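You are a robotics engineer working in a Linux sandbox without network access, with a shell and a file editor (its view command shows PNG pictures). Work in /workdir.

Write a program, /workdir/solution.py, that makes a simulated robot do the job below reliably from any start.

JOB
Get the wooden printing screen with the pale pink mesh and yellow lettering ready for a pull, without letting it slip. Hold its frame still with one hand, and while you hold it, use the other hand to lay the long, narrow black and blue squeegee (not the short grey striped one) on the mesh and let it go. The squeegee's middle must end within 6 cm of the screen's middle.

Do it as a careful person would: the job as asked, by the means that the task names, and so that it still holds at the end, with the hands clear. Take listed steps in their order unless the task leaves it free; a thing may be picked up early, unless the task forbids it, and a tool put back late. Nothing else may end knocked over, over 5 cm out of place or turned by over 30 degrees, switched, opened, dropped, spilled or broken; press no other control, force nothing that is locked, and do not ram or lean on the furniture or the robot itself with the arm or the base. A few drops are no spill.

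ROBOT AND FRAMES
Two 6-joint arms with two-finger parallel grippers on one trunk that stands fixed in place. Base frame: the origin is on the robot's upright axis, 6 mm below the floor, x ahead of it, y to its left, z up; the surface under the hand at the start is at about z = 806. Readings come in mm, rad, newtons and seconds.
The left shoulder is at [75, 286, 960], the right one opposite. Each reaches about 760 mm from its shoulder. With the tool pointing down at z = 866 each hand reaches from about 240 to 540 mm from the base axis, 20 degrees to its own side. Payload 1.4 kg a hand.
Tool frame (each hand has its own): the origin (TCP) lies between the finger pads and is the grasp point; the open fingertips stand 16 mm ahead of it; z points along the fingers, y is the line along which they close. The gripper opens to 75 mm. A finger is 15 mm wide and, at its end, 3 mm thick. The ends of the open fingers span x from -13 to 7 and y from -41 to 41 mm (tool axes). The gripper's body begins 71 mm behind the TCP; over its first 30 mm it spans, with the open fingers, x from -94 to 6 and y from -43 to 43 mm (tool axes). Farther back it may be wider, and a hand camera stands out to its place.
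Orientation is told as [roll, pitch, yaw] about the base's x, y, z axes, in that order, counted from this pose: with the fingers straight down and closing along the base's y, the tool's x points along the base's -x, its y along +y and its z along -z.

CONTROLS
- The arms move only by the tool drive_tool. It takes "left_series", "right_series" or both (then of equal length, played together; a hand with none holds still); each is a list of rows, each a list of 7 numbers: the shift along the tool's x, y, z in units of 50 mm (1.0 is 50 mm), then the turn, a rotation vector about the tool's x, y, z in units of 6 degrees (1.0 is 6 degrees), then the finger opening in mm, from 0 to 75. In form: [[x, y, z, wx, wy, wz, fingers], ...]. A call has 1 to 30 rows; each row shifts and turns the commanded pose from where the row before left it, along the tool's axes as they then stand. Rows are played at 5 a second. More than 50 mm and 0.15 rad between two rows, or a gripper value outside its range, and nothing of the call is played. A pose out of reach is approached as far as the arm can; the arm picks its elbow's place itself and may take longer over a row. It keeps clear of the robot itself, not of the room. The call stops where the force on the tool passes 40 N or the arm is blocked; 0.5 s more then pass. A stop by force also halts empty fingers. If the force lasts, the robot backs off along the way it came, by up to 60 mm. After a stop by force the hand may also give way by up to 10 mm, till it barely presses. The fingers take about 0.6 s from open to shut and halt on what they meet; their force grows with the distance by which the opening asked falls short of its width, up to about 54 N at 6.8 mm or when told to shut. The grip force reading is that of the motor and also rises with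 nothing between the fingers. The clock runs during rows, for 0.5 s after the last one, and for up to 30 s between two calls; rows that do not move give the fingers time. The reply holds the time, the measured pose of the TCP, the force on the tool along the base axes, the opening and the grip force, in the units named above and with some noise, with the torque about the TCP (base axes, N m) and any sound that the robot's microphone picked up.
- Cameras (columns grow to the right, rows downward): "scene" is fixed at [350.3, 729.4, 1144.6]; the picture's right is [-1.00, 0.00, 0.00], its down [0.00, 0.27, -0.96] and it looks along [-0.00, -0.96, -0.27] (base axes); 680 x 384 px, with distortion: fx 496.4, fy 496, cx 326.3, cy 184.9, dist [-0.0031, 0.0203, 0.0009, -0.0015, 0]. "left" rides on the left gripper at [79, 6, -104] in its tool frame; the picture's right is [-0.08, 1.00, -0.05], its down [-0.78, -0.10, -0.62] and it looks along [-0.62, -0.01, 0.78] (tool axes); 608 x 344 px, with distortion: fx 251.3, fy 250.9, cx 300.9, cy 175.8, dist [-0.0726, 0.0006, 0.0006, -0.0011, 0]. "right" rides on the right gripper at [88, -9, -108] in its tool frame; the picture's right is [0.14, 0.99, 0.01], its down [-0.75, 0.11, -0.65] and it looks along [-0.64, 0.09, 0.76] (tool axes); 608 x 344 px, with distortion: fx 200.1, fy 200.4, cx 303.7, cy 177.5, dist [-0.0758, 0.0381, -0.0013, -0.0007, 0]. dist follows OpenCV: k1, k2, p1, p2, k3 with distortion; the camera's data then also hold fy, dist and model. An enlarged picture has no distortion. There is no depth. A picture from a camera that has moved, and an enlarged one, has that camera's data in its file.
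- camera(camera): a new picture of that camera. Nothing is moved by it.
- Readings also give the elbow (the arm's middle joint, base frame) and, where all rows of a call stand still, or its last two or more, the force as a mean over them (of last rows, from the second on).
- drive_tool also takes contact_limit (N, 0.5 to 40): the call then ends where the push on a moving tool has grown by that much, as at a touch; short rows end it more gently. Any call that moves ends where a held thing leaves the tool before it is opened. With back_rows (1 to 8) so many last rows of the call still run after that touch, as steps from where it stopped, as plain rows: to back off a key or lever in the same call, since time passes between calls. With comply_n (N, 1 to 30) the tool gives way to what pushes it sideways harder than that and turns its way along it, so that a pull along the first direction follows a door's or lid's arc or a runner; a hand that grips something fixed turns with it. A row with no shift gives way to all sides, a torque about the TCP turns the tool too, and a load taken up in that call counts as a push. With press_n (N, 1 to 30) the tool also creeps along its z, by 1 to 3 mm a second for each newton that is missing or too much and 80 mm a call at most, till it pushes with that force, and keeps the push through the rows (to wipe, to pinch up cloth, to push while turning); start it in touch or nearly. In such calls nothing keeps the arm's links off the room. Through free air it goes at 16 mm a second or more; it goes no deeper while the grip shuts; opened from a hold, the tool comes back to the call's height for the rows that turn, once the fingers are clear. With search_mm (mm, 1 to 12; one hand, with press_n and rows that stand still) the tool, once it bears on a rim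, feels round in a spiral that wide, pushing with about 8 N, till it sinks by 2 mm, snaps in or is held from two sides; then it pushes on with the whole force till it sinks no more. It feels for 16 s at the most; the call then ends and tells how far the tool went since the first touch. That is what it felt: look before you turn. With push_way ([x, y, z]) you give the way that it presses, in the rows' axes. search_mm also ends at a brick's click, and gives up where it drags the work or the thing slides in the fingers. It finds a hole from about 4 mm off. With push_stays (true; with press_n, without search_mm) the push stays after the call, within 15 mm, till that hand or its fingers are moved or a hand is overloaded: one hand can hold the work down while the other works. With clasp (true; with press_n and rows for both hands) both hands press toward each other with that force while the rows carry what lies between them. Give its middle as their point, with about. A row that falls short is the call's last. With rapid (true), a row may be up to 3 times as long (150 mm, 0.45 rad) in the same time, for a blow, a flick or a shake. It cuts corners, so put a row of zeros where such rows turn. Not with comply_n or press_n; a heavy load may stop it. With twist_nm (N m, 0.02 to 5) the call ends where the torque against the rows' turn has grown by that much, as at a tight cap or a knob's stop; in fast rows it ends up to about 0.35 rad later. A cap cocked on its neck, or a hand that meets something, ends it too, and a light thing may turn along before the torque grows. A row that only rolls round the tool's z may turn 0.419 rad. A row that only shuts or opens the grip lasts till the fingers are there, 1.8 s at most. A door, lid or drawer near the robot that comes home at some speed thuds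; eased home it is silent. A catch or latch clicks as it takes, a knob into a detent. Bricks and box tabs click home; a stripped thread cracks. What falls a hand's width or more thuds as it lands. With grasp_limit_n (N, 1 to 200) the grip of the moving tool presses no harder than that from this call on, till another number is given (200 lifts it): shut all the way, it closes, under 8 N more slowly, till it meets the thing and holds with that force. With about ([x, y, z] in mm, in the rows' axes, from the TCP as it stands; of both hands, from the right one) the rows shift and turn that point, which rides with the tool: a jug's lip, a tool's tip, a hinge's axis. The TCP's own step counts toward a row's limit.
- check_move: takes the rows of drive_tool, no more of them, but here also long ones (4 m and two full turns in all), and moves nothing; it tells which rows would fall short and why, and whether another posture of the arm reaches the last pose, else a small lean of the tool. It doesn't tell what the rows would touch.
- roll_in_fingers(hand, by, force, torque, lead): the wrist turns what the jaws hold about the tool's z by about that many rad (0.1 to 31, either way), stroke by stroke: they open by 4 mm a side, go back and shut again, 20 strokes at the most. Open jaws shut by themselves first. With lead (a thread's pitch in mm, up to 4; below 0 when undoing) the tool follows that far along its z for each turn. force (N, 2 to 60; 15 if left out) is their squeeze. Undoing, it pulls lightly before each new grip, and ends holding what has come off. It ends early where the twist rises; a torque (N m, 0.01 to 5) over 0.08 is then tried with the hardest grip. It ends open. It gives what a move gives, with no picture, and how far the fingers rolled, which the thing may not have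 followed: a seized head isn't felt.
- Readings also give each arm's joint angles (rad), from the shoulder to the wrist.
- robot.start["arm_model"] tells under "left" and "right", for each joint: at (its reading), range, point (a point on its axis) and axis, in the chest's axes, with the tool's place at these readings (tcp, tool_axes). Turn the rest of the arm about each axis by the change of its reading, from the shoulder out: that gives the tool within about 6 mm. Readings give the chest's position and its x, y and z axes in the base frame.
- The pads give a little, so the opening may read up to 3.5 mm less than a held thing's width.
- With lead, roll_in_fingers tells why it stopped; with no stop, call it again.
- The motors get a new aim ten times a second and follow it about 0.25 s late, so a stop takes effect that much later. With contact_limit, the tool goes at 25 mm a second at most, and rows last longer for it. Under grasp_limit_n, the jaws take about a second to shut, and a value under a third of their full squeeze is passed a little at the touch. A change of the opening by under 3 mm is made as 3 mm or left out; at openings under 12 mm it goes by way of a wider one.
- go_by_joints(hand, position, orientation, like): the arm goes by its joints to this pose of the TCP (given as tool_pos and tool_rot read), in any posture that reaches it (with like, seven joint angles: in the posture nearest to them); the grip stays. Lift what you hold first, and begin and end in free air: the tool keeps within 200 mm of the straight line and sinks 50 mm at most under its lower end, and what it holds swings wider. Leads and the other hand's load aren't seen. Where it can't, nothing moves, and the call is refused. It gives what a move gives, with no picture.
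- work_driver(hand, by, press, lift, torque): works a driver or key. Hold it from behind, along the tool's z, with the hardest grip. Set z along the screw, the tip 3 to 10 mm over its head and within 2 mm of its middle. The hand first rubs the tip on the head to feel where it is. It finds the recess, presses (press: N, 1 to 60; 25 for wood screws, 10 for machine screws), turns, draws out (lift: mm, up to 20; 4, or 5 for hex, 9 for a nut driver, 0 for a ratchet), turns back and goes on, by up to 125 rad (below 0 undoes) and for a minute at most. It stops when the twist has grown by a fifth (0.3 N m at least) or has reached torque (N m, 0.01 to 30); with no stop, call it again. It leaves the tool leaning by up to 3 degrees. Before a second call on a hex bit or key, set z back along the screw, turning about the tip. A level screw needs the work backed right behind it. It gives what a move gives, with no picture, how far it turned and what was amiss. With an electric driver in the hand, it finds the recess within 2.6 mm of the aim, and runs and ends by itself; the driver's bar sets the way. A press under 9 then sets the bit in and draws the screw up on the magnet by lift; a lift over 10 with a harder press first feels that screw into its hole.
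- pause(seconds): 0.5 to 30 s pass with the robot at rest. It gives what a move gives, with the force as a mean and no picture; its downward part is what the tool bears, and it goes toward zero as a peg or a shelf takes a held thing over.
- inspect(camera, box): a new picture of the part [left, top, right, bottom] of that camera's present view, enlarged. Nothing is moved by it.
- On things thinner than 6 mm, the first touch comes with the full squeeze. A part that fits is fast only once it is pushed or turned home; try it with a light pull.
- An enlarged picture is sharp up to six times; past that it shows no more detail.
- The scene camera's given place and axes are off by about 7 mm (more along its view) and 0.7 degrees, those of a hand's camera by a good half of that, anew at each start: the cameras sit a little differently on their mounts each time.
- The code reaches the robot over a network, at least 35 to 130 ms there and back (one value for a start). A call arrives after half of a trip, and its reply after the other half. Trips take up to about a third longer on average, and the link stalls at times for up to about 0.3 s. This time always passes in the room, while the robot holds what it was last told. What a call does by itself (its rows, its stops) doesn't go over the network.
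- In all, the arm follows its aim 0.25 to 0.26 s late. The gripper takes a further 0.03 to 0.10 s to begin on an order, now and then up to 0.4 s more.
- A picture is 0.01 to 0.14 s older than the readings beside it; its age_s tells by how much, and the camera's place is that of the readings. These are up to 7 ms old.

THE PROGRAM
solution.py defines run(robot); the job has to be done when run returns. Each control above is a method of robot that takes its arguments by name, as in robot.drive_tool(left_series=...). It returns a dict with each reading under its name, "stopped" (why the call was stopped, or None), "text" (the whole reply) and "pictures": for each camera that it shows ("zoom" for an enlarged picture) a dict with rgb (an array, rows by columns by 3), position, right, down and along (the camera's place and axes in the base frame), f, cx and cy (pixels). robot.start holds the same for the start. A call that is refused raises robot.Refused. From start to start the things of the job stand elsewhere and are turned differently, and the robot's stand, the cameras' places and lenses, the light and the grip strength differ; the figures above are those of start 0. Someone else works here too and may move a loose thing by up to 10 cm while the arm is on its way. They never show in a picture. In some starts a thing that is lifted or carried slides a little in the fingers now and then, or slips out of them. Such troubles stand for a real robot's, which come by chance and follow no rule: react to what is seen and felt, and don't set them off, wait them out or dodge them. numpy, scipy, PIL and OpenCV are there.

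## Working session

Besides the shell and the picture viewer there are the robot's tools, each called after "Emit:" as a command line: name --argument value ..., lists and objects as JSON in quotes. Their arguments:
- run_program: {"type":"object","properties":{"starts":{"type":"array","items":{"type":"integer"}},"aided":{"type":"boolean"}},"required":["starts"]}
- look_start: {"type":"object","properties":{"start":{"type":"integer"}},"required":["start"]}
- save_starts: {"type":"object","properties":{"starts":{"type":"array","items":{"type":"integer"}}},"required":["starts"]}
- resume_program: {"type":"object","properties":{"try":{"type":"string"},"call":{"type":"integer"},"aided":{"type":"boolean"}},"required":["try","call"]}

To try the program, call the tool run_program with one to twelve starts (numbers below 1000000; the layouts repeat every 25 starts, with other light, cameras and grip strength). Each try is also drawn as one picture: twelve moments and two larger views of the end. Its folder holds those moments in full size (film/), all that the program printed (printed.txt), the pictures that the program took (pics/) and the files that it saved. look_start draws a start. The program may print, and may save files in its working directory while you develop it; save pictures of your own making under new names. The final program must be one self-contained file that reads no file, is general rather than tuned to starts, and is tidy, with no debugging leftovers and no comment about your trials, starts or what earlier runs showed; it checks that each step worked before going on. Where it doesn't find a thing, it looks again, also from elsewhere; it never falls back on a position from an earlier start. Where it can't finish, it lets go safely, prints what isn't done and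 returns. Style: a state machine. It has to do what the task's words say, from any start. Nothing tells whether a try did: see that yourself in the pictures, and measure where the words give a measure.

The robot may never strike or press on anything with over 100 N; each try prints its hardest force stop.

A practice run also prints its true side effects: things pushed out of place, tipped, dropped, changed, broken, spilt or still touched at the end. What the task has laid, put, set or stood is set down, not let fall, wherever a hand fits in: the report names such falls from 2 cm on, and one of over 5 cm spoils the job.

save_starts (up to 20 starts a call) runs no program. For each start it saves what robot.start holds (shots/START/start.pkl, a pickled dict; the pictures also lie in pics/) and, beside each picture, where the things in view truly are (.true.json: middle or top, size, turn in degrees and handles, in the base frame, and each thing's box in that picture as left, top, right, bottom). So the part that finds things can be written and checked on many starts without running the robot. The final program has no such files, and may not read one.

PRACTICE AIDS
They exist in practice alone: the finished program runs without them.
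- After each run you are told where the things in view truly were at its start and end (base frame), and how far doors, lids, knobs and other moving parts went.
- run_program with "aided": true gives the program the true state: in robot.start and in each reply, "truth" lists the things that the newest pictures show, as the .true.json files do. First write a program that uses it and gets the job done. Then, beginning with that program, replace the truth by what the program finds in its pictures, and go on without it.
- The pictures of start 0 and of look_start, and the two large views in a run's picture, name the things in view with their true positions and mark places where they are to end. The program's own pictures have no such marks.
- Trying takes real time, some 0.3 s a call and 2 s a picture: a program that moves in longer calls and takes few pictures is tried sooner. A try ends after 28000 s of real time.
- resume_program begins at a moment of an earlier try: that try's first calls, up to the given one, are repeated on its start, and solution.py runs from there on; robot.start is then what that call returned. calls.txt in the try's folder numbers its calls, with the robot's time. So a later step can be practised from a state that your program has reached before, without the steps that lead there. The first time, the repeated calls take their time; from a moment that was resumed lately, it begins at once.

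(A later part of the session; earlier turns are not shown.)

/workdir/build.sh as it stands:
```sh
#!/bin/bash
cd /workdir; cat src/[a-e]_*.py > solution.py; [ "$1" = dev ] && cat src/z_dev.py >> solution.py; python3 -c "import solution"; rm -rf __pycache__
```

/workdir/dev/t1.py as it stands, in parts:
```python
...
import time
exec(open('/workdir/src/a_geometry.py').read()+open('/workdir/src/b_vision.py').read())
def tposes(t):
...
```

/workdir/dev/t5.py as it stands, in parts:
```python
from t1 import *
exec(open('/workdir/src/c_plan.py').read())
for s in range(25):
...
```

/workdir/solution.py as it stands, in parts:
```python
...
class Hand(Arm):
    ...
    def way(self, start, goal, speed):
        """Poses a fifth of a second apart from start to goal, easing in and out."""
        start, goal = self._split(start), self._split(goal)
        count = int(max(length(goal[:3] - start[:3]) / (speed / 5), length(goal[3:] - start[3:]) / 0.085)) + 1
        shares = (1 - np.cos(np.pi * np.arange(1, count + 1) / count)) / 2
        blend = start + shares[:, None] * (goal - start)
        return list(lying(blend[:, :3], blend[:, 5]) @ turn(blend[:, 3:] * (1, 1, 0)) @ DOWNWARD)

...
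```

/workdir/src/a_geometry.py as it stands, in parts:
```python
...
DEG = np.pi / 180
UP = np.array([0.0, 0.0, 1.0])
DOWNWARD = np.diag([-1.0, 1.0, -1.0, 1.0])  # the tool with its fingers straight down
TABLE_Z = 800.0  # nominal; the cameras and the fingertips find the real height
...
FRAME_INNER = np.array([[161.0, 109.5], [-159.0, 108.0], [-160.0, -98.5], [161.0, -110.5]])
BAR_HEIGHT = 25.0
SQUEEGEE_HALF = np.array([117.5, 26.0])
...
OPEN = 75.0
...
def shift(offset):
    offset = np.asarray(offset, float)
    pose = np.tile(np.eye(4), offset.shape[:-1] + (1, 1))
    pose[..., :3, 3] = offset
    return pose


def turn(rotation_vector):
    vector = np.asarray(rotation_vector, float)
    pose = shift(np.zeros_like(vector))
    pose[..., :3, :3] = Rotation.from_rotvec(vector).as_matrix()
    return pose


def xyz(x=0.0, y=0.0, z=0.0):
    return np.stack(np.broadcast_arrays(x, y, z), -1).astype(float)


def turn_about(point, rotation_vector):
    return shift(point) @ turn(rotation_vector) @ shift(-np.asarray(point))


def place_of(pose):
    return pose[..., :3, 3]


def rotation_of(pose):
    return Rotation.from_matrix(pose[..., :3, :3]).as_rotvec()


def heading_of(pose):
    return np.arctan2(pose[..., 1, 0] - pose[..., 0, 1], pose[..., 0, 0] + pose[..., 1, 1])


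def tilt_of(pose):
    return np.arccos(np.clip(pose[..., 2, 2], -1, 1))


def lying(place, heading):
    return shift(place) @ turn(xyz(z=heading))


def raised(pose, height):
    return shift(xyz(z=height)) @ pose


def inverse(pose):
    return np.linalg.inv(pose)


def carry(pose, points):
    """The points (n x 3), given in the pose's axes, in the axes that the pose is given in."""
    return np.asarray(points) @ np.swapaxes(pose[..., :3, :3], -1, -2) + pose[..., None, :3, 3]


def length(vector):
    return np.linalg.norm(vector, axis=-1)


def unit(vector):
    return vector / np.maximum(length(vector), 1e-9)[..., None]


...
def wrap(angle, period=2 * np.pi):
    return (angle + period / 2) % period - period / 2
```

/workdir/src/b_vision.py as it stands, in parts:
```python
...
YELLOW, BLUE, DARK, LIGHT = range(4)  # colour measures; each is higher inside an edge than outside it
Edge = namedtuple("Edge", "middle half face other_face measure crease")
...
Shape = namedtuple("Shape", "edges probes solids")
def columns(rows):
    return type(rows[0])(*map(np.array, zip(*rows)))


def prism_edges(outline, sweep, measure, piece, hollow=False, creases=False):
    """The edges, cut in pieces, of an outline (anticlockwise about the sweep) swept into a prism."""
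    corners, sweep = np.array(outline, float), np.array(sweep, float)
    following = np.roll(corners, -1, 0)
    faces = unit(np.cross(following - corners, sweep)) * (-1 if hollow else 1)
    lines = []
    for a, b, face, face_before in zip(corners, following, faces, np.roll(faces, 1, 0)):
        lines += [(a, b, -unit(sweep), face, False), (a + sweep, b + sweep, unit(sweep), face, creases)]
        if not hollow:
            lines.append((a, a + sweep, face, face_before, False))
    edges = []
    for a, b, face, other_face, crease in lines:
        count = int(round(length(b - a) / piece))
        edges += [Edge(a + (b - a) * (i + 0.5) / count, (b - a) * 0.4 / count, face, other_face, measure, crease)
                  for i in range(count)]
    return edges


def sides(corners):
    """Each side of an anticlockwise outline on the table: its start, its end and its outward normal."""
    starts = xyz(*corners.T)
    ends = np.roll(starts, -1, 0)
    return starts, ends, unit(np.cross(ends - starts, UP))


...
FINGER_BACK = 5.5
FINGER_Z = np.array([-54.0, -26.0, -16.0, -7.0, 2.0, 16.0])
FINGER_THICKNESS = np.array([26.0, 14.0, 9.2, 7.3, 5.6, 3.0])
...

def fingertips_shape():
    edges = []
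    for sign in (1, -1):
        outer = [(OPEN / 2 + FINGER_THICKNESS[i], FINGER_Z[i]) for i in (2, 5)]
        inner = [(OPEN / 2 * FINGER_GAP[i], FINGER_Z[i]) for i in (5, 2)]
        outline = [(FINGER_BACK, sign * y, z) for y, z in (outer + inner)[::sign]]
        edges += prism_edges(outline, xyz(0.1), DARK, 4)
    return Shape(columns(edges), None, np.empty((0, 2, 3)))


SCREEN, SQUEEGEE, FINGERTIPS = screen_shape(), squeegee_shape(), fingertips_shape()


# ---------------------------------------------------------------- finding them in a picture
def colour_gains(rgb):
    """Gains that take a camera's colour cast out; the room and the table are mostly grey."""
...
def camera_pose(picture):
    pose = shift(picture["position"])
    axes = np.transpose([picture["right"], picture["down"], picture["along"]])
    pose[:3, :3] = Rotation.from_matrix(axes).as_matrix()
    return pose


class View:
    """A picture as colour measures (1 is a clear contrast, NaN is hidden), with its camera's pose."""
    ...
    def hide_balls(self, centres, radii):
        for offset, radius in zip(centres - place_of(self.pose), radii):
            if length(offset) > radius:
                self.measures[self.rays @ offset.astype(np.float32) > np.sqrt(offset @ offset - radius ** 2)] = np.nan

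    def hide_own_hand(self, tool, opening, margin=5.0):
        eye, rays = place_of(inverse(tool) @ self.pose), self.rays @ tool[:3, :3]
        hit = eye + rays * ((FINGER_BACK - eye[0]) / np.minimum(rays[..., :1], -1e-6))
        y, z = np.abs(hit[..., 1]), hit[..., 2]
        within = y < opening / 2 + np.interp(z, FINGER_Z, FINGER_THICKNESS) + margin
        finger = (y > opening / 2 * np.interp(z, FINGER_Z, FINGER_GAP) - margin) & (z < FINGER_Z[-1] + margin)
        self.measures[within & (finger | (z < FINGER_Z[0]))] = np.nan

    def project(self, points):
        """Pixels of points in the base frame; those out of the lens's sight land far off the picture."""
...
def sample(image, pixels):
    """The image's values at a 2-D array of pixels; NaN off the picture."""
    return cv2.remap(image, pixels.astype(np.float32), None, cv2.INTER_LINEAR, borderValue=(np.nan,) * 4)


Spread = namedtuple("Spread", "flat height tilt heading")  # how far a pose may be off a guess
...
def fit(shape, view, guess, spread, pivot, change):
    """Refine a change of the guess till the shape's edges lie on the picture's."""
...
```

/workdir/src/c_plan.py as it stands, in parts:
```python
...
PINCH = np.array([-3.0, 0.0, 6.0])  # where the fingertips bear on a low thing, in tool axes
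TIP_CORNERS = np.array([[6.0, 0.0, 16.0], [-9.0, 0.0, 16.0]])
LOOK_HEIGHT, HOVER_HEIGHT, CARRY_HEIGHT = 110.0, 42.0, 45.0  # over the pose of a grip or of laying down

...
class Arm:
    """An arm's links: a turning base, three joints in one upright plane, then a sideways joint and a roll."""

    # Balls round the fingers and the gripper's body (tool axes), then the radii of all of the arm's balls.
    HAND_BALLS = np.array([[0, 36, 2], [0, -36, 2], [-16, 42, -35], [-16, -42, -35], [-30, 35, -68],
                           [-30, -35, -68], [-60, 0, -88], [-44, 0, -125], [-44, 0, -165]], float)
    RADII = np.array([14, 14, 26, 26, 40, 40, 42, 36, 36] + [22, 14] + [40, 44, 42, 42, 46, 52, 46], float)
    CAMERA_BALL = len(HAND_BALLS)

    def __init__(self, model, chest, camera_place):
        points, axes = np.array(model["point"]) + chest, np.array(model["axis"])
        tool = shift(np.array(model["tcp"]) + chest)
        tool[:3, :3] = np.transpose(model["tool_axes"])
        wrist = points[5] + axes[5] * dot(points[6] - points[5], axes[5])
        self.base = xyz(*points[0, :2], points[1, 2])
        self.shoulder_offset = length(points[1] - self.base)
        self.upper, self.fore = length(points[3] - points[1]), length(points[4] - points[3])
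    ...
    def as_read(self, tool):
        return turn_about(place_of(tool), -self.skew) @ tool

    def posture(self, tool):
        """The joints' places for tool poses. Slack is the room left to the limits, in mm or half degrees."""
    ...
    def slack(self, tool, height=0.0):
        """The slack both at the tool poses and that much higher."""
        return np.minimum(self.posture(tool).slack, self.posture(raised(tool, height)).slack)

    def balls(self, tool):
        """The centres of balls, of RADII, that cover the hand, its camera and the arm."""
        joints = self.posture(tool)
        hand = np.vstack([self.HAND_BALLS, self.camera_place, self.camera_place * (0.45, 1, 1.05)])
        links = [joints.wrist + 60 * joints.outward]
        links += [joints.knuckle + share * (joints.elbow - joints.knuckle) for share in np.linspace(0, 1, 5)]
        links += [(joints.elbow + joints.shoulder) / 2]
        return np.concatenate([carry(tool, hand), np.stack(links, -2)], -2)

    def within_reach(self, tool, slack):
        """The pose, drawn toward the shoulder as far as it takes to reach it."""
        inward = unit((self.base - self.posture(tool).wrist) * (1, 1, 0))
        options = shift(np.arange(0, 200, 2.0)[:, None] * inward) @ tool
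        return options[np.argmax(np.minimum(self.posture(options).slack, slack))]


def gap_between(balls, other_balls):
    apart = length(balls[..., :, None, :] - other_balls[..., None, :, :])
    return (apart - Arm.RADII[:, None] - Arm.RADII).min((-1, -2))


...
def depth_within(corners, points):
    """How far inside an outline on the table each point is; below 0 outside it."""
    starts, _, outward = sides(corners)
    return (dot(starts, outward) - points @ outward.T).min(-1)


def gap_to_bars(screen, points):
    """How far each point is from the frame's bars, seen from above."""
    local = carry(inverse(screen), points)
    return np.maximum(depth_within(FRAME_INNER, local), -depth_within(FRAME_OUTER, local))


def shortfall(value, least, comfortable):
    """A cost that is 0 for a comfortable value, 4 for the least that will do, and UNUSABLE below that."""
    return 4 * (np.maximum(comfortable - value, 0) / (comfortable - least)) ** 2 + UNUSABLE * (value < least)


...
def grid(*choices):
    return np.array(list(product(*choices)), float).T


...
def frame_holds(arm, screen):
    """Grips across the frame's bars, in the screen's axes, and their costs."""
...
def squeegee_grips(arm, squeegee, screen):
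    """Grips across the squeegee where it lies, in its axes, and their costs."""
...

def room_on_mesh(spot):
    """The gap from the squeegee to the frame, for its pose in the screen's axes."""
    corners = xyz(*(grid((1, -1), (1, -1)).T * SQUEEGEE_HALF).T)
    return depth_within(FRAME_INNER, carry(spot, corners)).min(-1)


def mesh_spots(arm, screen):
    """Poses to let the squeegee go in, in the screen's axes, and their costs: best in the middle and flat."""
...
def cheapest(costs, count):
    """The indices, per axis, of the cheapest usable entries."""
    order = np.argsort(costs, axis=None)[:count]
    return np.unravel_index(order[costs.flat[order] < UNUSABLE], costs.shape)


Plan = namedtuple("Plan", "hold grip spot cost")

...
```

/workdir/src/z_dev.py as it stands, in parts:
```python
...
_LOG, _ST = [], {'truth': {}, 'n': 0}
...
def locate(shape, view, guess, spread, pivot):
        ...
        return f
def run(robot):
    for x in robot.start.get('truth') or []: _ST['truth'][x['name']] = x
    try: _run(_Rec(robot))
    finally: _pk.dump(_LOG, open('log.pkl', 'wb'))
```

View /workdir/dev/o.jpg

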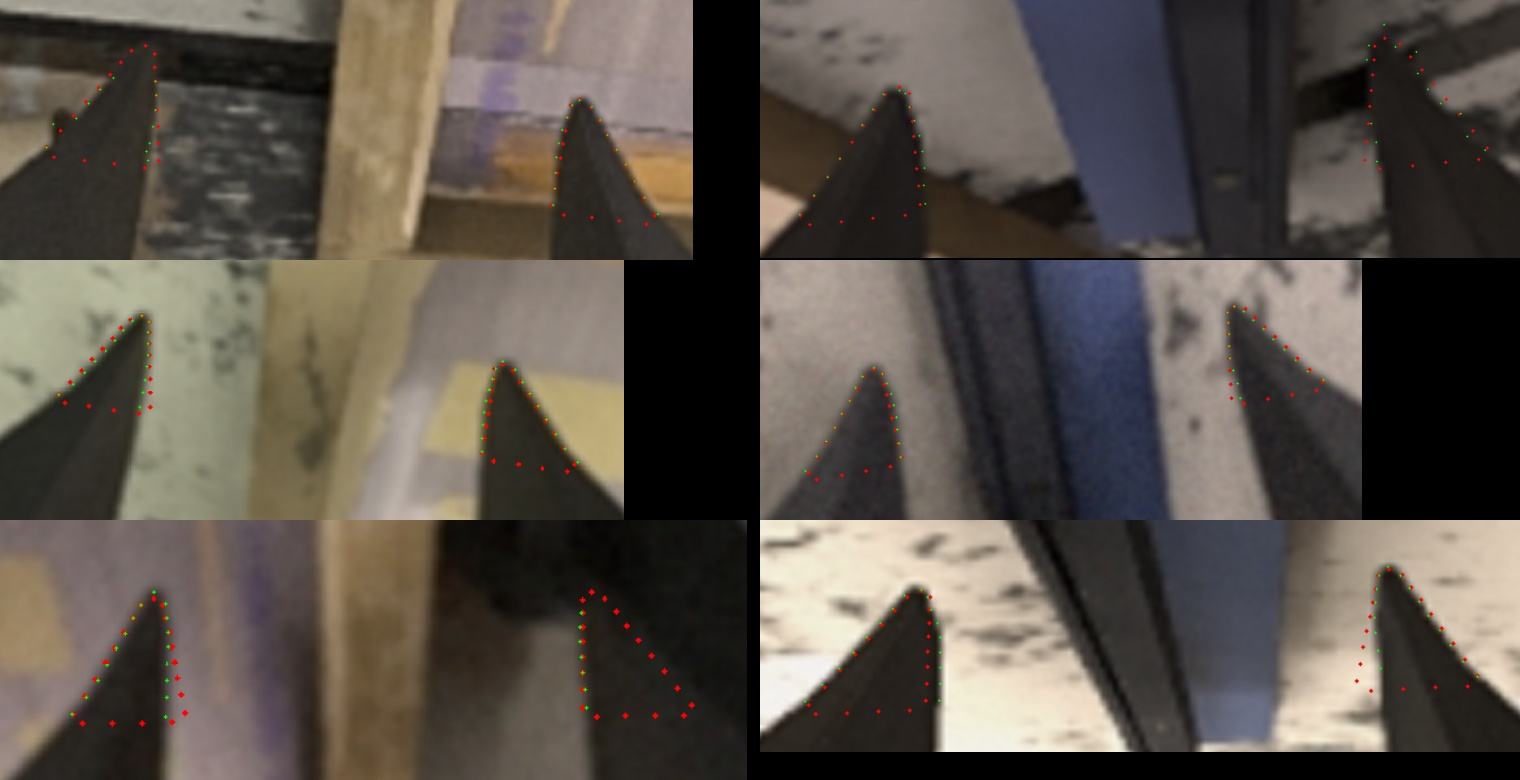

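```bash
cd /workdir; python3 - <<'E'
b=open('src/b_vision.py').read()
i=b.index('def fingertips_shape');j=b.index('SCREEN, SQUEEGEE, FINGERTIPS =')
b=b[:i]+'''def fingertips_shape():
    """The dark outline of the open fingers' ends, in tool axes."""
    outer = xyz(FINGER_BACK, OPEN / 2 + FINGER_THICKNESS[2:], FINGER_Z[2:])
    inner = xyz([FINGER_BACK, -3.5, -10, -22], OPEN / 2, [16, 14.8, 12.5, 3])
    edges = []
    for mirror in (xyz(1, 1, 1), xyz(1, -1, 1)):
        for line, out in ((outer, xyz(y=0.01)), (inner, xyz(y=-0.01)), ([outer[-1], inner[0]], xyz(z=0.01))):
            for a, b in zip(line, line[1:]):
                edges += edge_pieces(a * mirror, b * mirror, 4, xyz(1) + out * mirror, xyz(-1), DARK, False)
    return Shape(columns(edges), None, np.empty((0, 2, 3)))


'''+b[j:]
i=b.index('def prism_edges');j=b.index('def sides')
b=b[:i]+'''def edge_pieces(a, b, piece, *traits):
    count = int(round(length(b - a) / piece))
    return [Edge(a + (b - a) * (i + 0.5) / count, (b - a) * 0.4 / count, *traits) for i in range(count)]


def prism_edges(outline, sweep, measure, piece, hollow=False, creases=False):
    """The edges, cut in pieces, of an outline (anticlockwise about the sweep) swept into a prism."""
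    following = np.roll(outline, -1, 0)
    faces = unit(np.cross(following - outline, sweep)) * (-1 if hollow else 1)
    edges = []
    for a, b, face, face_before in zip(outline, following, faces, np.roll(faces, 1, 0)):
        edges += edge_pieces(a, b, piece, -unit(sweep), face, measure, False)
        edges += edge_pieces(a + sweep, b + sweep, piece, unit(sweep), face, measure, creases)
        if not hollow:
            edges += edge_pieces(a, a + sweep, piece, face, face_before, measure, False)
    return edges


'''+b[j:]
b+='''def has_pale_mesh(view, screen):
    """Whether what lies within this frame is pale, which tells the screen from one with a deep colour."""
    x, y = np.meshgrid(np.linspace(-130, 110, 13), np.linspace(-70, 70, 8))
    pixels = view.project(carry(screen, xyz(x, y, 1).reshape(-1, 3)))[None]
    colours = sample(view.rgb, pixels)[np.isfinite(sample(view.measures, pixels)[..., 0])]
    pale = (colours.min(1) > 0.68 * colours.max(1)) & (colours.mean(1) > 0.35)
    return len(colours) > 10 and pale.mean() > 0.6


'''
open('src/b_vision.py','w').write(b)

c=open('src/c_plan.py').read()
c=c.replace("= 110.0, 42.0, 45.0","= 110.0, 42.0, 50.0")
c=c.replace('''def gap_between(balls, other_balls):
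    apart = length(balls[..., :, None, :] - other_balls[..., None, :, :])
    return (apart - Arm.RADII[:, None] - Arm.RADII).min((-1, -2))
''','''def gap_to_arm(centres, radii, arm_balls):
    apart = length(centres[..., :, None, :] - arm_balls)
    return (apart - radii[:, None] - Arm.RADII).min((-1, -2))
''')
i=c.index('Plan = namedtuple')
c=c[:i]+'''def only(pose):
    return pose[None], np.zeros(1)


Plan = namedtuple("Plan", "hold grip spot")


def best_plan(holder, layer, screen, squeegee, holds, grips, spots):
    """The cheapest hold, grip and spot that go together, or None. Each kind comes as (poses, costs)."""
    (holds, hold_costs), (grips, grip_costs), (spots, spot_costs) = holds, grips, spots
    taking, laying = squeegee @ grips, screen @ spots[:, None] @ grips
    camera_height = carry(laying, [layer.camera_place])[..., 0, 2] - place_of(screen)[2]
    costs = spot_costs[:, None] + grip_costs + 2 * shortfall(layer.slack(laying, CARRY_HEIGHT), 2, 32)
    costs += shortfall(camera_height - BAR_HEIGHT, 20, 32) + ((layer.heading(laying) - layer.heading(taking)) / 2) ** 4
    spot, grip = cheapest(costs, 300)
    hold, = cheapest(hold_costs, 60)
    if not len(spot) or not len(hold):
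        return None
    over = raised(laying[spot, grip], CARRY_HEIGHT)
    nearing = shift(0.3 * (place_of(squeegee) - place_of(screen)) * (1, 1, 0)) @ over
    tools = np.array([taking[grip], nearing, over, laying[spot, grip]])
    load = carry(tools @ inverse(grips[grip]), xyz(np.linspace(-1, 1, 5) * SQUEEGEE_HALF[0], 0, 10))
    centres, radii = np.concatenate([layer.balls(tools), load], -2), np.r_[Arm.RADII, np.zeros(5)]
    gaps = np.array([gap_to_arm(centres, radii, balls).min(0) for balls in holder.balls(screen @ holds[hold])])
    totals = hold_costs[hold, None] + costs[spot, grip] + shortfall(gaps, 12, 70)
    i, j = cheapest(totals, 1)
    return Plan(holds[hold[i[0]]], grips[grip[j[0]]], spots[spot[j[0]]]) if len(i) else None


'''
c=c.replace('''    def balls(self, tool):''','''    def heading(self, tool):
        """Where the hand faces, counted so that going from one value to another never passes the wrist's stops."""
        offset = place_of(tool) - self.base
        bearing = np.arctan2(offset[..., 1], offset[..., 0])
        return bearing + wrap(heading_of(tool @ DOWNWARD) - bearing)

    def balls(self, tool):''').replace("    CAMERA_BALL = len(HAND_BALLS)\n","")
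open('src/c_plan.py','w').write(c)
E
cat > src/d_hand.py <<'E'
# ---------------------------------------------------------------- driving the robot

class Link:
    """The robot's controls, with the newest value of each reading."""

    def __init__(self, robot):
        self.robot, self.readings = robot, dict(robot.start)

    def call(self, control, **arguments):
        reply = getattr(self.robot, control)(**arguments)
        self.readings.update(reply)
        return reply

    def picture(self, camera):
        """A picture taken with the arms at rest, and fresh readings to go with it."""
        self.call("pause", seconds=0.5)
        return self.call("camera", camera=camera)["pictures"][camera]


class Hand(Arm):
    """One arm with its gripper and camera."""

    def __init__(self, link, side):
        self.robot, self.side, self.opening = link, side, OPEN
        picture = link.readings["pictures"][side]
        self.gains = colour_gains(picture["rgb"])
        self.mount = inverse(self.read_pose) @ camera_pose(picture)
        self.mount_errors = []  # where the camera shows the open fingertips, less where they are, in tool axes
        super().__init__(link.readings["arm_model"][side], np.array(link.readings["chest position"]),
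                         place_of(self.mount))

    def reading(self, name):
        return self.robot.readings[f"{self.side}_{name}"]

    @property
    def read_pose(self):
        axes = turn(Rotation.from_euler("xyz", self.reading("tool_rot")).as_rotvec())
        return shift(self.reading("tool_pos")) @ axes @ DOWNWARD

    @property
    def pose(self):
        return turn_about(self.reading("tool_pos"), self.skew) @ self.read_pose

    @property
    def height(self):
        return self.reading("tool_pos")[2]

    @property
    def width(self):
        return self.reading("grip_width")

    def holds(self, widths):
        return self.opening == 0 and widths[0] < self.width < widths[1]

    def distance_to(self, goal):
        return length(place_of(goal) - place_of(self.pose))

    def _way(self, start, goal, speed):
        """Poses a row apart from start to goal, easing in and out and bending inward where the reach ends."""
        ends = np.array([start, goal])
        headings = self.heading(ends)
        leans = rotation_of(turn(xyz(z=-headings)) @ ends @ DOWNWARD)[:, :2]
        first, last = np.c_[place_of(ends), leans, headings, np.clip(self.posture(ends).slack, -2, 16)]
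        count = int(max(length((last - first)[:3]) / (speed / 5), length((last - first)[3:6]) / 0.08)) + 1
        blend = first + (last - first) * (1 - np.cos(np.pi * np.arange(1, count + 1) / count))[:, None] / 2
        poses = lying(blend[:, :3], blend[:, 5]) @ turn(blend[:, 3:6] * (1, 1, 0)) @ DOWNWARD
        return [self.within_reach(pose, slack - 0.1) for pose, slack in zip(poses, blend[:, 6])]

    def _drive(self, rows, **options):
        return self.robot.call("drive_tool", **{f"{self.side}_series": rows}, **options)["stopped"] is None

    def _stand(self, rows, **options):
        return self._drive([[0.0] * 6 + [self.opening]] * rows, **options)

    def move(self, goal, speed=130.0, **options):
        """Go to the pose. False if a touch or anything else stopped the hand on its way."""
        poses = self.as_read(np.array([self.pose] + self._way(self.pose, goal, speed)))
        steps = inverse(poses[:-1]) @ poses[1:]
        shifts = place_of(steps) / np.maximum(length(place_of(steps)) * 1.02, 50)[:, None]
        rows = np.c_[shifts, rotation_of(steps) / (6 * DEG), np.full(len(steps), self.opening)]
        return all(self._drive(part.tolist(), **options) for part in np.array_split(rows, (len(rows) + 29) // 30))

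    def settle(self, goal, within, tries=3, **options):
        """Go to the pose and take up what the soft joints leave short of it. Gives the distance that remains."""
        for _ in range(tries):
            if self.distance_to(goal) < within and length(rotation_of(inverse(goal) @ self.pose)) < 1.5 * DEG:
                break
            self.move(goal, speed=70, **options)
        return self.distance_to(goal)

    def rise_to(self, height):
        if self.height < height - 8:
            self.settle(self.within_reach(raised(self.pose, height - self.height), 4), 8, tries=2)

    def touch_down(self, distance):
        """Sink till the hand bears lightly on what lies about that far below it."""
        down = -self.pose[2, :3]
        self._stand(int(np.clip(distance / 3 + 6, 6, 20)), press_n=3, push_way=down.tolist())

    def grip(self, opening, **options):
        self.opening = opening
        self._stand(4, **options)

    def view(self, other):
        """A new picture from this hand's camera, its mounting checked by the fingertips, with the hands masked."""
        picture = self.robot.picture(self.side)
        if self.width > OPEN - 1:
            tips = fit(FINGERTIPS, View(picture, self.gains, self.mount, np.zeros(3)), np.eye(4),
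                       Spread(5, 5, 0.1 * DEG, 0.1 * DEG), np.zeros(3), np.zeros(6))
            if tips.support > 0.7:
                self.mount_errors.append(place_of(tips.pose))
        error = np.median(self.mount_errors or [np.zeros(3)], 0)
        view = View(picture, self.gains, self.pose @ shift(-error) @ self.mount, place_of(self.pose))
        view.hide_own_hand(self.pose, self.width)
        view.hide_balls(other.balls(other.pose), Arm.RADII)
        return view


E
cat > src/e_job.py <<'E'
# ---------------------------------------------------------------- the job

BAR_WIDTHS, SQUEEGEE_WIDTHS = (15, 31), (43, 59)  # openings at which the fingers have hold of each
GUARD = {"contact_limit": 18}  # above the joints' friction
WORK_MIDDLE = lying((450, 0, TABLE_Z), 0)
LOOKOUTS = [(330, 220, 1000), (400, 400, 980), (420, 150, 980), (250, 300, 1000)]  # y is toward the hand's own side
GOAL_DISTANCE = 54.0  # between the middles, with room for the cameras' error


def levelled(pose, pivot):
    """The pose of a thing known to lie flat, with its seeming tilt taken as the camera's; and that correction."""
    correction = turn_about(pivot, np.cross(pose[:3, 2], UP))
    return lying(place_of(correction @ pose), heading_of(correction @ pose)), correction


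def moved_by(pose, other):
    """The most that a thing's middle or ends differ between two poses, seen from above."""
    marks = xyz([-100, 0, 100])
    return length((carry(pose, marks) - carry(other, marks))[:, :2]).max()


class Job:
    """A state machine: each state is a method that gives the next state, or None at the end."""

    MOST_VISITS = 9

    def __init__(self, robot):
        self.robot, self.refused = Link(robot), robot.Refused
        self.scene_gains = colour_gains(robot.start["pictures"]["scene"]["rgb"])
        self.holder, self.layer = Hand(self.robot, "right"), Hand(self.robot, "left")
        self.screen = self.squeegee = self.plan = None
        self.trouble = None

    def run(self):
        state, visits = self.find_screen, Counter()
        while state:
            visits[state] += 1
            if visits[state] > self.MOST_VISITS:
                state = self.fail(f"the step '{state.__name__.replace('_', ' ')}' keeps going wrong")
            try:
                state = state()
            except self.refused as refusal:
                state = None if self.trouble else self.fail(f"the robot refused a call ({refusal})")
        print(f"Not done: the squeegee was not laid in the middle of the held screen, as {self.trouble}."
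              if self.trouble else "Done: the squeegee lies in the middle of the mesh and both hands are clear.")

    def fail(self, trouble):
        self.trouble = trouble
        return self.give_up

    # ------------------------------------------------------------ looking

    def hand_view(self, hand):
        return hand.view(self.layer if hand is self.holder else self.holder)

    def scene_view(self):
        picture = self.robot.picture("scene")
        view = View(picture, self.scene_gains, camera_pose(picture), np.array(picture["position"]))
        for hand in (self.holder, self.layer):
            view.hide_balls(hand.balls(hand.pose), Arm.RADII)
        return view

    def go_to_lookout(self, hand, index=0):
        x, y, z = LOOKOUTS[index]
        hand.rise_to(TABLE_Z + LOOK_HEIGHT)
        hand.move(hand.within_reach(shift((x, y * np.sign(hand.base[1]), z)) @ turn(xyz(y=-10 * DEG)) @ DOWNWARD, 12))

    def see_screen(self, view, hand, guess, flat, heading, least=20):
        """The screen's pose in this view, or None. A good sighting also levels the view and its hand's axes."""
        sighting = locate(SCREEN, view, guess, Spread(flat, 20, (6 if hand else 1.5) * DEG, heading), view.pivot)
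        if sighting.support < 0.62 or sighting.count < least:
            return None
        screen, correction = levelled(sighting.pose, view.pivot)
        view.pose = correction @ view.pose
        if hand:
            hand.skew = rotation_of(correction @ turn(hand.skew))
        return screen

    def see_screen_again(self, view, hand):
        return self.see_screen(view, hand, self.screen, 45, 9 * DEG, least=28)

    def see_squeegee(self, view, guess, flat, heading):
        """The loose squeegee's pose in this view, or None. It is taken to lie flat unless it is over a bar."""
        guess = lying((*place_of(guess)[:2], place_of(self.screen)[2]), heading_of(guess))
        sighting = locate(SQUEEGEE, view, guess, Spread(flat, 18, 4 * DEG, heading), view.pivot)
        squeegee, _ = levelled(sighting.pose, view.pivot)
        if self.rests_on_frame(sighting.pose):
            guess = lying((*place_of(sighting.pose)[:2], place_of(guess)[2] + 14), heading_of(sighting.pose))
            sighting = locate(SQUEEGEE, view, guess, Spread(45, 20, 22 * DEG, np.pi), place_of(guess))
            squeegee = sighting.pose if self.rests_on_frame(sighting.pose) else levelled(sighting.pose, place_of(guess))[0]
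        return squeegee if sighting.support > 0.74 and sighting.count > 18 else None

    def rests_on_frame(self, squeegee):
        body = xyz(*grid(np.linspace(-1, 1, 21) * SQUEEGEE_HALF[0], (-22, 0, 22)))
        return gap_to_bars(self.screen, carry(squeegee, body)).min() < 0

    def see_squeegee_in_hand(self, view):
        """Update the squeegee's pose and the plan's grip by how it sits in the fingers now."""
        tool = self.layer.pose
        self.squeegee = tool @ inverse(self.plan.grip)
        sighting = locate(SQUEEGEE, view, self.squeegee, Spread(12, 8, 20 * DEG, 6 * DEG), carry(tool, [PINCH])[0])
        if sighting.support > 0.74 and sighting.count > 12:
            self.squeegee = sighting.pose
            self.plan = self.plan._replace(grip=inverse(sighting.pose) @ tool)

    def replan(self):
        """Choose anew all that isn't yet in a hand. False if nothing can be reached."""
        holder, layer = self.holder, self.layer
        holds = only(self.plan.hold) if holder.holds(BAR_WIDTHS) else frame_holds(holder, self.screen)
        grips = only(self.plan.grip) if layer.holds(SQUEEGEE_WIDTHS) else squeegee_grips(layer, self.squeegee, self.screen)
        plan = best_plan(holder, layer, self.screen, self.squeegee, holds, grips, mesh_spots(layer, self.screen))
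        self.plan = plan or self.plan
        return plan is not None

    # ------------------------------------------------------------ states

    def find_screen(self):
        for lookout in (None, *range(len(LOOKOUTS)), None):
            hand = None if lookout is None else self.holder
            if hand:
                self.go_to_lookout(self.layer)
                self.go_to_lookout(hand, lookout)
            view = self.hand_view(hand) if hand else self.scene_view()
            screen = self.see_screen(view, hand, shift(xyz(y=-100)) @ WORK_MIDDLE, 290, np.pi, least=50)
            if screen is not None and has_pale_mesh(view, screen):
                self.screen = screen
                return self.find_squeegee
        return self.fail("the screen is nowhere to be seen")

    def find_squeegee(self):
        for lookout in (*range(len(LOOKOUTS)), None):
            hand = None if lookout is None else self.layer
            if hand:
                self.go_to_lookout(hand, lookout)
            view = self.hand_view(hand) if hand else self.scene_view()
            self.see_screen_again(view, hand)
            self.squeegee = self.see_squeegee(view, shift(xyz(y=130)) @ WORK_MIDDLE, 360, np.pi)
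            if self.squeegee is not None:
                return self.reach_for_squeegee if self.holder.holds(BAR_WIDTHS) else self.reach_for_frame
        return self.fail("the squeegee is nowhere to be seen")

    def reach_for_frame(self):
        """Bring the open fingers down astride a bar in steps, looking before each: the screen may get moved."""
        hand = self.holder
        if not self.replan():
            return self.fail("the hands can't reach both things")
        hand.rise_to(place_of(self.screen)[2] + LOOK_HEIGHT)
        hand.move(hand.within_reach(raised(self.screen @ self.plan.hold, LOOK_HEIGHT), 10))
        for height in (HOVER_HEIGHT, 0):
            screen = self.see_screen(self.hand_view(hand), hand, self.screen, 125, 35 * DEG)
            if screen is None:
                self.go_to_lookout(hand)
                return self.find_screen
            moved, self.screen = moved_by(screen, self.screen), screen
            hold = screen @ self.plan.hold
            if moved > (50 if height else 25) or hand.slack(hold, HOVER_HEIGHT) < 4:
                return self.reach_for_frame
            hand.settle(raised(hold, HOVER_HEIGHT), 4)
        return self.grip_frame if hand.settle(hold, 2, **GUARD) < 7 else self.reach_for_frame

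    def grip_frame(self):
        """Centre the fingers on the bar, so that shutting them doesn't drag the screen."""
        hand = self.holder
        screen = self.see_screen(self.hand_view(hand), hand, self.screen, 25, 6 * DEG, least=14)
        if screen is None or hand.distance_to(screen @ self.plan.hold) > 15:
            return self.reach_for_frame
        self.screen = screen
        hand.settle(screen @ self.plan.hold, 1)
        hand.grip(0, grasp_limit_n=16)
        if hand.holds(BAR_WIDTHS):
            return self.reach_for_squeegee
        hand.grip(OPEN)
        return self.reach_for_frame

    def reach_for_squeegee(self):
        """Bring the open fingers down astride the squeegee in steps, looking before each."""
        hand = self.layer
        if not self.replan():
            return self.fail("the squeegee is out of reach")
        hand.rise_to(place_of(self.screen)[2] + LOOK_HEIGHT)
        hand.move(hand.within_reach(raised(self.squeegee @ self.plan.grip, LOOK_HEIGHT), 10))
        for height in (HOVER_HEIGHT, 0):
            view = self.hand_view(hand)
            self.see_screen_again(view, hand)
            squeegee = self.see_squeegee(view, self.squeegee, 125, np.pi)
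            if squeegee is None:
                return self.find_squeegee
            moved, self.squeegee = moved_by(squeegee, self.squeegee), squeegee
            grip = squeegee @ self.plan.grip
            if moved > (45 if height else 25) or hand.slack(grip, HOVER_HEIGHT) < 0:
                return self.reach_for_squeegee
            hand.settle(raised(grip, HOVER_HEIGHT), 3.5)
        hand.move(raised(grip, 28), **GUARD)
        return self.grip_squeegee if hand.settle(raised(grip, 8), 3.5, **GUARD) < 9 else self.reach_for_squeegee

    def grip_squeegee(self):
        hand = self.layer
        squeegee = self.see_squeegee(self.hand_view(hand), self.squeegee, 40, 20 * DEG)
        if squeegee is None or moved_by(squeegee, self.squeegee) > 18:
            return self.reach_for_squeegee
        self.squeegee = squeegee
        if self.rests_on_frame(squeegee):
            hand.settle(raised(squeegee @ self.plan.grip, -3), 2.5, **GUARD)
        else:
            hand.touch_down(10)
        hand.grip(0)
        if hand.holds(SQUEEGEE_WIDTHS):
            return self.lift
        hand.grip(OPEN)
        return self.reach_for_squeegee

    def lift(self):
        hand = self.layer
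        beside_plan = place_of(inverse(self.squeegee) @ hand.pose) - place_of(self.plan.grip)
        self.plan = self.plan._replace(grip=shift(beside_plan * (1, 0, 0)) @ self.plan.grip)
        hand.settle(raised(hand.pose, CARRY_HEIGHT), 6, tries=2)
        return self.bring_over_mesh

    def bring_over_mesh(self):
        """Carry the squeegee low over the frame to its spot; again, till a picture shows it over the spot."""
        hand = self.layer
        view = self.hand_view(hand)
        if not hand.holds(SQUEEGEE_WIDTHS):
            return self.recover_squeegee
        screen = self.see_screen_again(view, hand)
        if screen is not None and hand.distance_to(screen) < 160:
            self.screen = screen
        self.see_squeegee_in_hand(view)
        now = inverse(self.screen) @ self.squeegee
        if moved_by(now, self.plan.spot) < 20 and tilt_of(inverse(self.plan.spot) @ now) < 7 * DEG \
                and hand.slack(self.screen @ self.plan.spot @ self.plan.grip) > 0:
            return self.lay_down
        if not self.replan():
            return self.fail("the middle of the screen is out of reach")
        over = raised(self.screen @ self.plan.spot @ self.plan.grip, CARRY_HEIGHT)
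        hand.rise_to(hand.height + CARRY_HEIGHT - 5 - lowest_point(now))
        hand.move(over, speed=90)
        return self.bring_over_mesh

    def lay_down(self):
        hand = self.layer
        goal = self.screen @ self.plan.spot @ self.plan.grip
        for height in (36, 22, 10):
            hand.settle(raised(goal, height), 6, tries=2, **GUARD)
            if not hand.holds(SQUEEGEE_WIDTHS):
                return self.recover_squeegee
        hand.touch_down(hand.height - place_of(goal)[2])
        if hand.height - place_of(goal)[2] > 13:
            hand.rise_to(place_of(goal)[2] + CARRY_HEIGHT)
            return self.bring_over_mesh
        return self.let_squeegee_go

    def let_squeegee_go(self):
        hand = self.layer
        hand.grip(OPEN)
        if hand.width < SQUEEGEE_WIDTHS[1]:
            return self.let_squeegee_go
        hand.rise_to(hand.height + HOVER_HEIGHT)
        if self.holder.holds(BAR_WIDTHS):
            return self.check_result
        self.holder.grip(OPEN)
        self.go_to_lookout(self.holder)
        return self.find_screen

    def check_result(self):
        """Measure the squeegee against the screen in one picture, while the frame is still held."""
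        hand = self.layer
        hand.move(hand.within_reach(raised(hand.pose, LOOK_HEIGHT - 20), 10))
        for lookout in (None, 2, 0):
            if lookout is not None:
                self.go_to_lookout(hand, lookout)
            view = self.hand_view(hand)
            screen = self.see_screen_again(view, hand)
            if screen is None:
                continue
            self.screen = screen
            self.squeegee = self.see_squeegee(view, screen @ self.plan.spot, 100, np.pi)
            if self.squeegee is not None:
                spot = inverse(screen) @ self.squeegee
                print(f"The squeegee's middle is {length(place_of(spot)[:2]):.0f} mm from the screen's.")
                in_place = length(place_of(spot)[:2]) < GOAL_DISTANCE and room_on_mesh(spot) > -3
                return self.let_frame_go if in_place else self.reach_for_squeegee
        return self.find_squeegee

    def recover_squeegee(self):
        """The squeegee has left the fingers: look for it below the hand."""
        hand = self.layer
        below = hand.pose
        hand.rise_to(hand.height + HOVER_HEIGHT)
        hand.grip(OPEN)
        hand.rise_to(place_of(self.screen)[2] + LOOK_HEIGHT + 40)
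        view = self.hand_view(hand)
        self.see_screen_again(view, hand)
        self.squeegee = self.see_squeegee(view, below @ inverse(self.plan.grip), 150, np.pi)
        return self.find_squeegee if self.squeegee is None else self.reach_for_squeegee

    def let_frame_go(self):
        self.go_to_lookout(self.layer)
        self.holder.grip(OPEN)
        if self.holder.width < 2 * BAR_WIDTHS[1] and not self.trouble:
            return self.let_frame_go
        self.holder.rise_to(TABLE_Z + LOOK_HEIGHT + 40)
        self.scene_view()
        return None

    def give_up(self):
        """Set the squeegee down if it is in the fingers, then clear the hands."""
        hand = self.layer
        if hand.opening == 0 and hand.width > 10:
            hand.touch_down(hand.height - place_of(self.screen)[2])
        hand.grip(OPEN)
        return self.let_frame_go


def run(robot):
    Job(robot).run()
E
python3 - <<'E'
c=open('/workdir/src/c_plan.py').read()
c=c.replace('''    corners = xyz(*(grid((1, -1), (1, -1)).T * SQUEEGEE_HALF).T)
    return depth_within(FRAME_INNER, carry(spot, corners)).min(-1)
''','''    return depth_within(FRAME_INNER, squeegee_corners(spot)).min(-1)
''').replace('''def room_on_mesh(spot):''','''def squeegee_corners(pose):
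    return carry(pose, xyz(*(grid((1, -1), (1, -1)).T * SQUEEGEE_HALF).T))


def lowest_point(pose):
    return squeegee_corners(pose)[..., 2].min(-1)


def room_on_mesh(spot):''')
open('/workdir/src/c_plan.py','w').write(c)
z=open('/workdir/src/z_dev.py').read()
z=z.replace("def run(robot):",'''def _trace(name):
    f = getattr(Job, name)
    def g(self):
        _ST['state'] = name; print(f"{name} #{_ST['n']} t{self.robot.readings['clock']:.0f} w {self.layer.width} {self.holder.width}")
        r = f(self)
        if name == 'let_frame_go': print('  mount', [(len(h.mount_errors), np.median(h.mount_errors or [np.zeros(3)], 0), h.skew / DEG) for h in (self.layer, self.holder)])
        return r
    g.__name__ = name; setattr(Job, name, g)
_names = list(vars(Job))
for _n in _names[_names.index('find_screen'):_names.index('give_up') + 1]: _trace(_n)
_replan, _move, _touch, _inh = Job.replan, Hand.move, Hand.touch_down, Job.see_squeegee_in_hand
def _r(self):
    ok = _replan(self); p = self.plan
    if ok:
        T = self.screen @ p.spot @ p.grip
        print(f"  PLAN hold {place_of(p.hold)[:2].round()} h{self.holder.heading(self.screen @ p.hold) / DEG:.0f}| grip s{carry(p.grip,[PINCH])[0,0]:.0f} l{-np.arcsin(p.grip[2,0])/DEG:.0f} h{self.layer.heading(self.squeegee@p.grip)/DEG:.0f}->{self.layer.heading(T)/DEG:.0f}| off {place_of(p.spot)[:2]} skew {wrap(heading_of(p.spot),np.pi)/DEG:.0f} roll {tilt_of(p.spot)/DEG:.0f} room {room_on_mesh(p.spot):.0f} slack {self.layer.slack(T,45):.0f}")
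    return ok
def _m(self, goal, *a, **k):
    d = place_of(goal) - place_of(self.pose); ok = _move(self, goal, *a, **k)
    print('    mv', self.side[0], d, 'err', place_of(self.pose) - place_of(goal), rotation_of(self.pose @ inverse(goal)) / DEG, 'F', self.reading('contact_force')); return ok
def _t(self, *a, **k):
    p = place_of(self.pose); r = _touch(self, *a, **k); print('  touch', place_of(self.pose) - p, self.reading('contact_force')); return r
def _i(self, *a):
    g = self.plan.grip; r = _inh(self, *a); n = self.plan.grip
    print('  inhand pinch', carry(g, [PINCH])[0], '->', carry(n, [PINCH])[0], 'rot', rotation_of(g @ inverse(n)) / DEG); return r
Job.replan, Hand.move, Hand.touch_down, Job.see_squeegee_in_hand = _r, _m, _t, _i
def run(robot):
    import sys
    _out = sys.stdout; sys.stdout = open('trace.txt', 'w')
    try: _run2(robot)
    finally:
        sys.stdout.close(); sys.stdout = _out
        t = open('trace.txt').read().strip().split('\\n')
        print(len([l for l in t if l[0].islower()]), 'states;', ' '.join(l for l in t if l[0].isupper()))
def _run2(robot):''')
open('/workdir/src/z_dev.py','w').write(z)
E
./build.sh dev
```

```text
(no output)
```

Emit:
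run_program --starts '[3,22,9]' --aided true

```text
start 3: the program ran to its end; ended at 136 s after 57 calls; force stops 0; side effects: none; picture: runs/006_start3/film.png
truly, at the start (base frame, mm): peach printing screen middle [490.0, -189.0, 811.0], turned 116.0 degrees; long squeegee middle [511.0, 193.0, 810.0], turned 92.0 degrees
truly, at the end (base frame, mm): peach printing screen middle [489.0, -189.0, 811.0], turned 116.0 degrees; long squeegee middle [480.0, -180.0, 812.0], turned 179.0 degrees; inky rag middle [734.0, -422.0, 806.0], its own corners [[760.0, -401.0, 799.0], [828.0, -463.0, 799.0], [772.0, -468.0, 800.0], [686.0, -340.0, 800.0]], 55% lying open
13 states; The squeegee's middle is 5 mm from the screen's. Done: the squeegee lies in the middle of the mesh and both hands are clear.

start 22: the program ran to its end; ended at 135 s after 58 calls; force stops 0; side effects: none; picture: runs/006_start22/film.png
truly, at the start (base frame, mm): peach printing screen middle [543.0, -155.0, 806.0], turned -62.0 degrees; long squeegee middle [553.0, 193.0, 804.0], turned -41.0 degrees
truly, at the end (base frame, mm): peach printing screen middle [543.0, -155.0, 806.0], turned -62.0 degrees; long squeegee middle [527.0, -151.0, 807.0], turned 3.0 degrees; inky rag middle [790.0, -444.0, 800.0], its own corners [[815.0, -422.0, 794.0], [885.0, -482.0, 794.0], [829.0, -488.0, 795.0], [740.0, -362.0, 795.0]], 55% lying open
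13 states; The squeegee's middle is 14 mm from the screen's. Done: the squeegee lies in the middle of the mesh and both hands are clear.

start 9: the program ran to its end; ended at 192 s after 84 calls; force stops 0; side effects: none; picture: runs/006_start9/film.png
truly, at the start (base frame, mm): peach printing screen middle [316.0, -80.0, 812.0], turned -172.0 degrees; long squeegee middle [332.0, 422.0, 811.0], turned -174.0 degrees; sponge middle [638.0, 321.0, 810.0]; sponge middle [658.0, 315.0, 830.0]
truly, at the end (base frame, mm): peach printing screen middle [316.0, -77.0, 812.0], turned -173.0 degrees; long squeegee middle [312.0, -74.0, 813.0], turned 115.0 degrees; sponge middle [638.0, 321.0, 810.0]; sponge middle [658.0, 315.0, 830.0]; inky rag middle [636.0, -335.0, 806.0], its own corners [[659.0, -311.0, 800.0], [733.0, -366.0, 800.0], [678.0, -376.0, 801.0], [579.0, -258.0, 801.0]], 55% lying open
16 states; The squeegee's middle is 4 mm from the screen's. Done: the squeegee lies in the middle of the mesh and both hands are clear.
```

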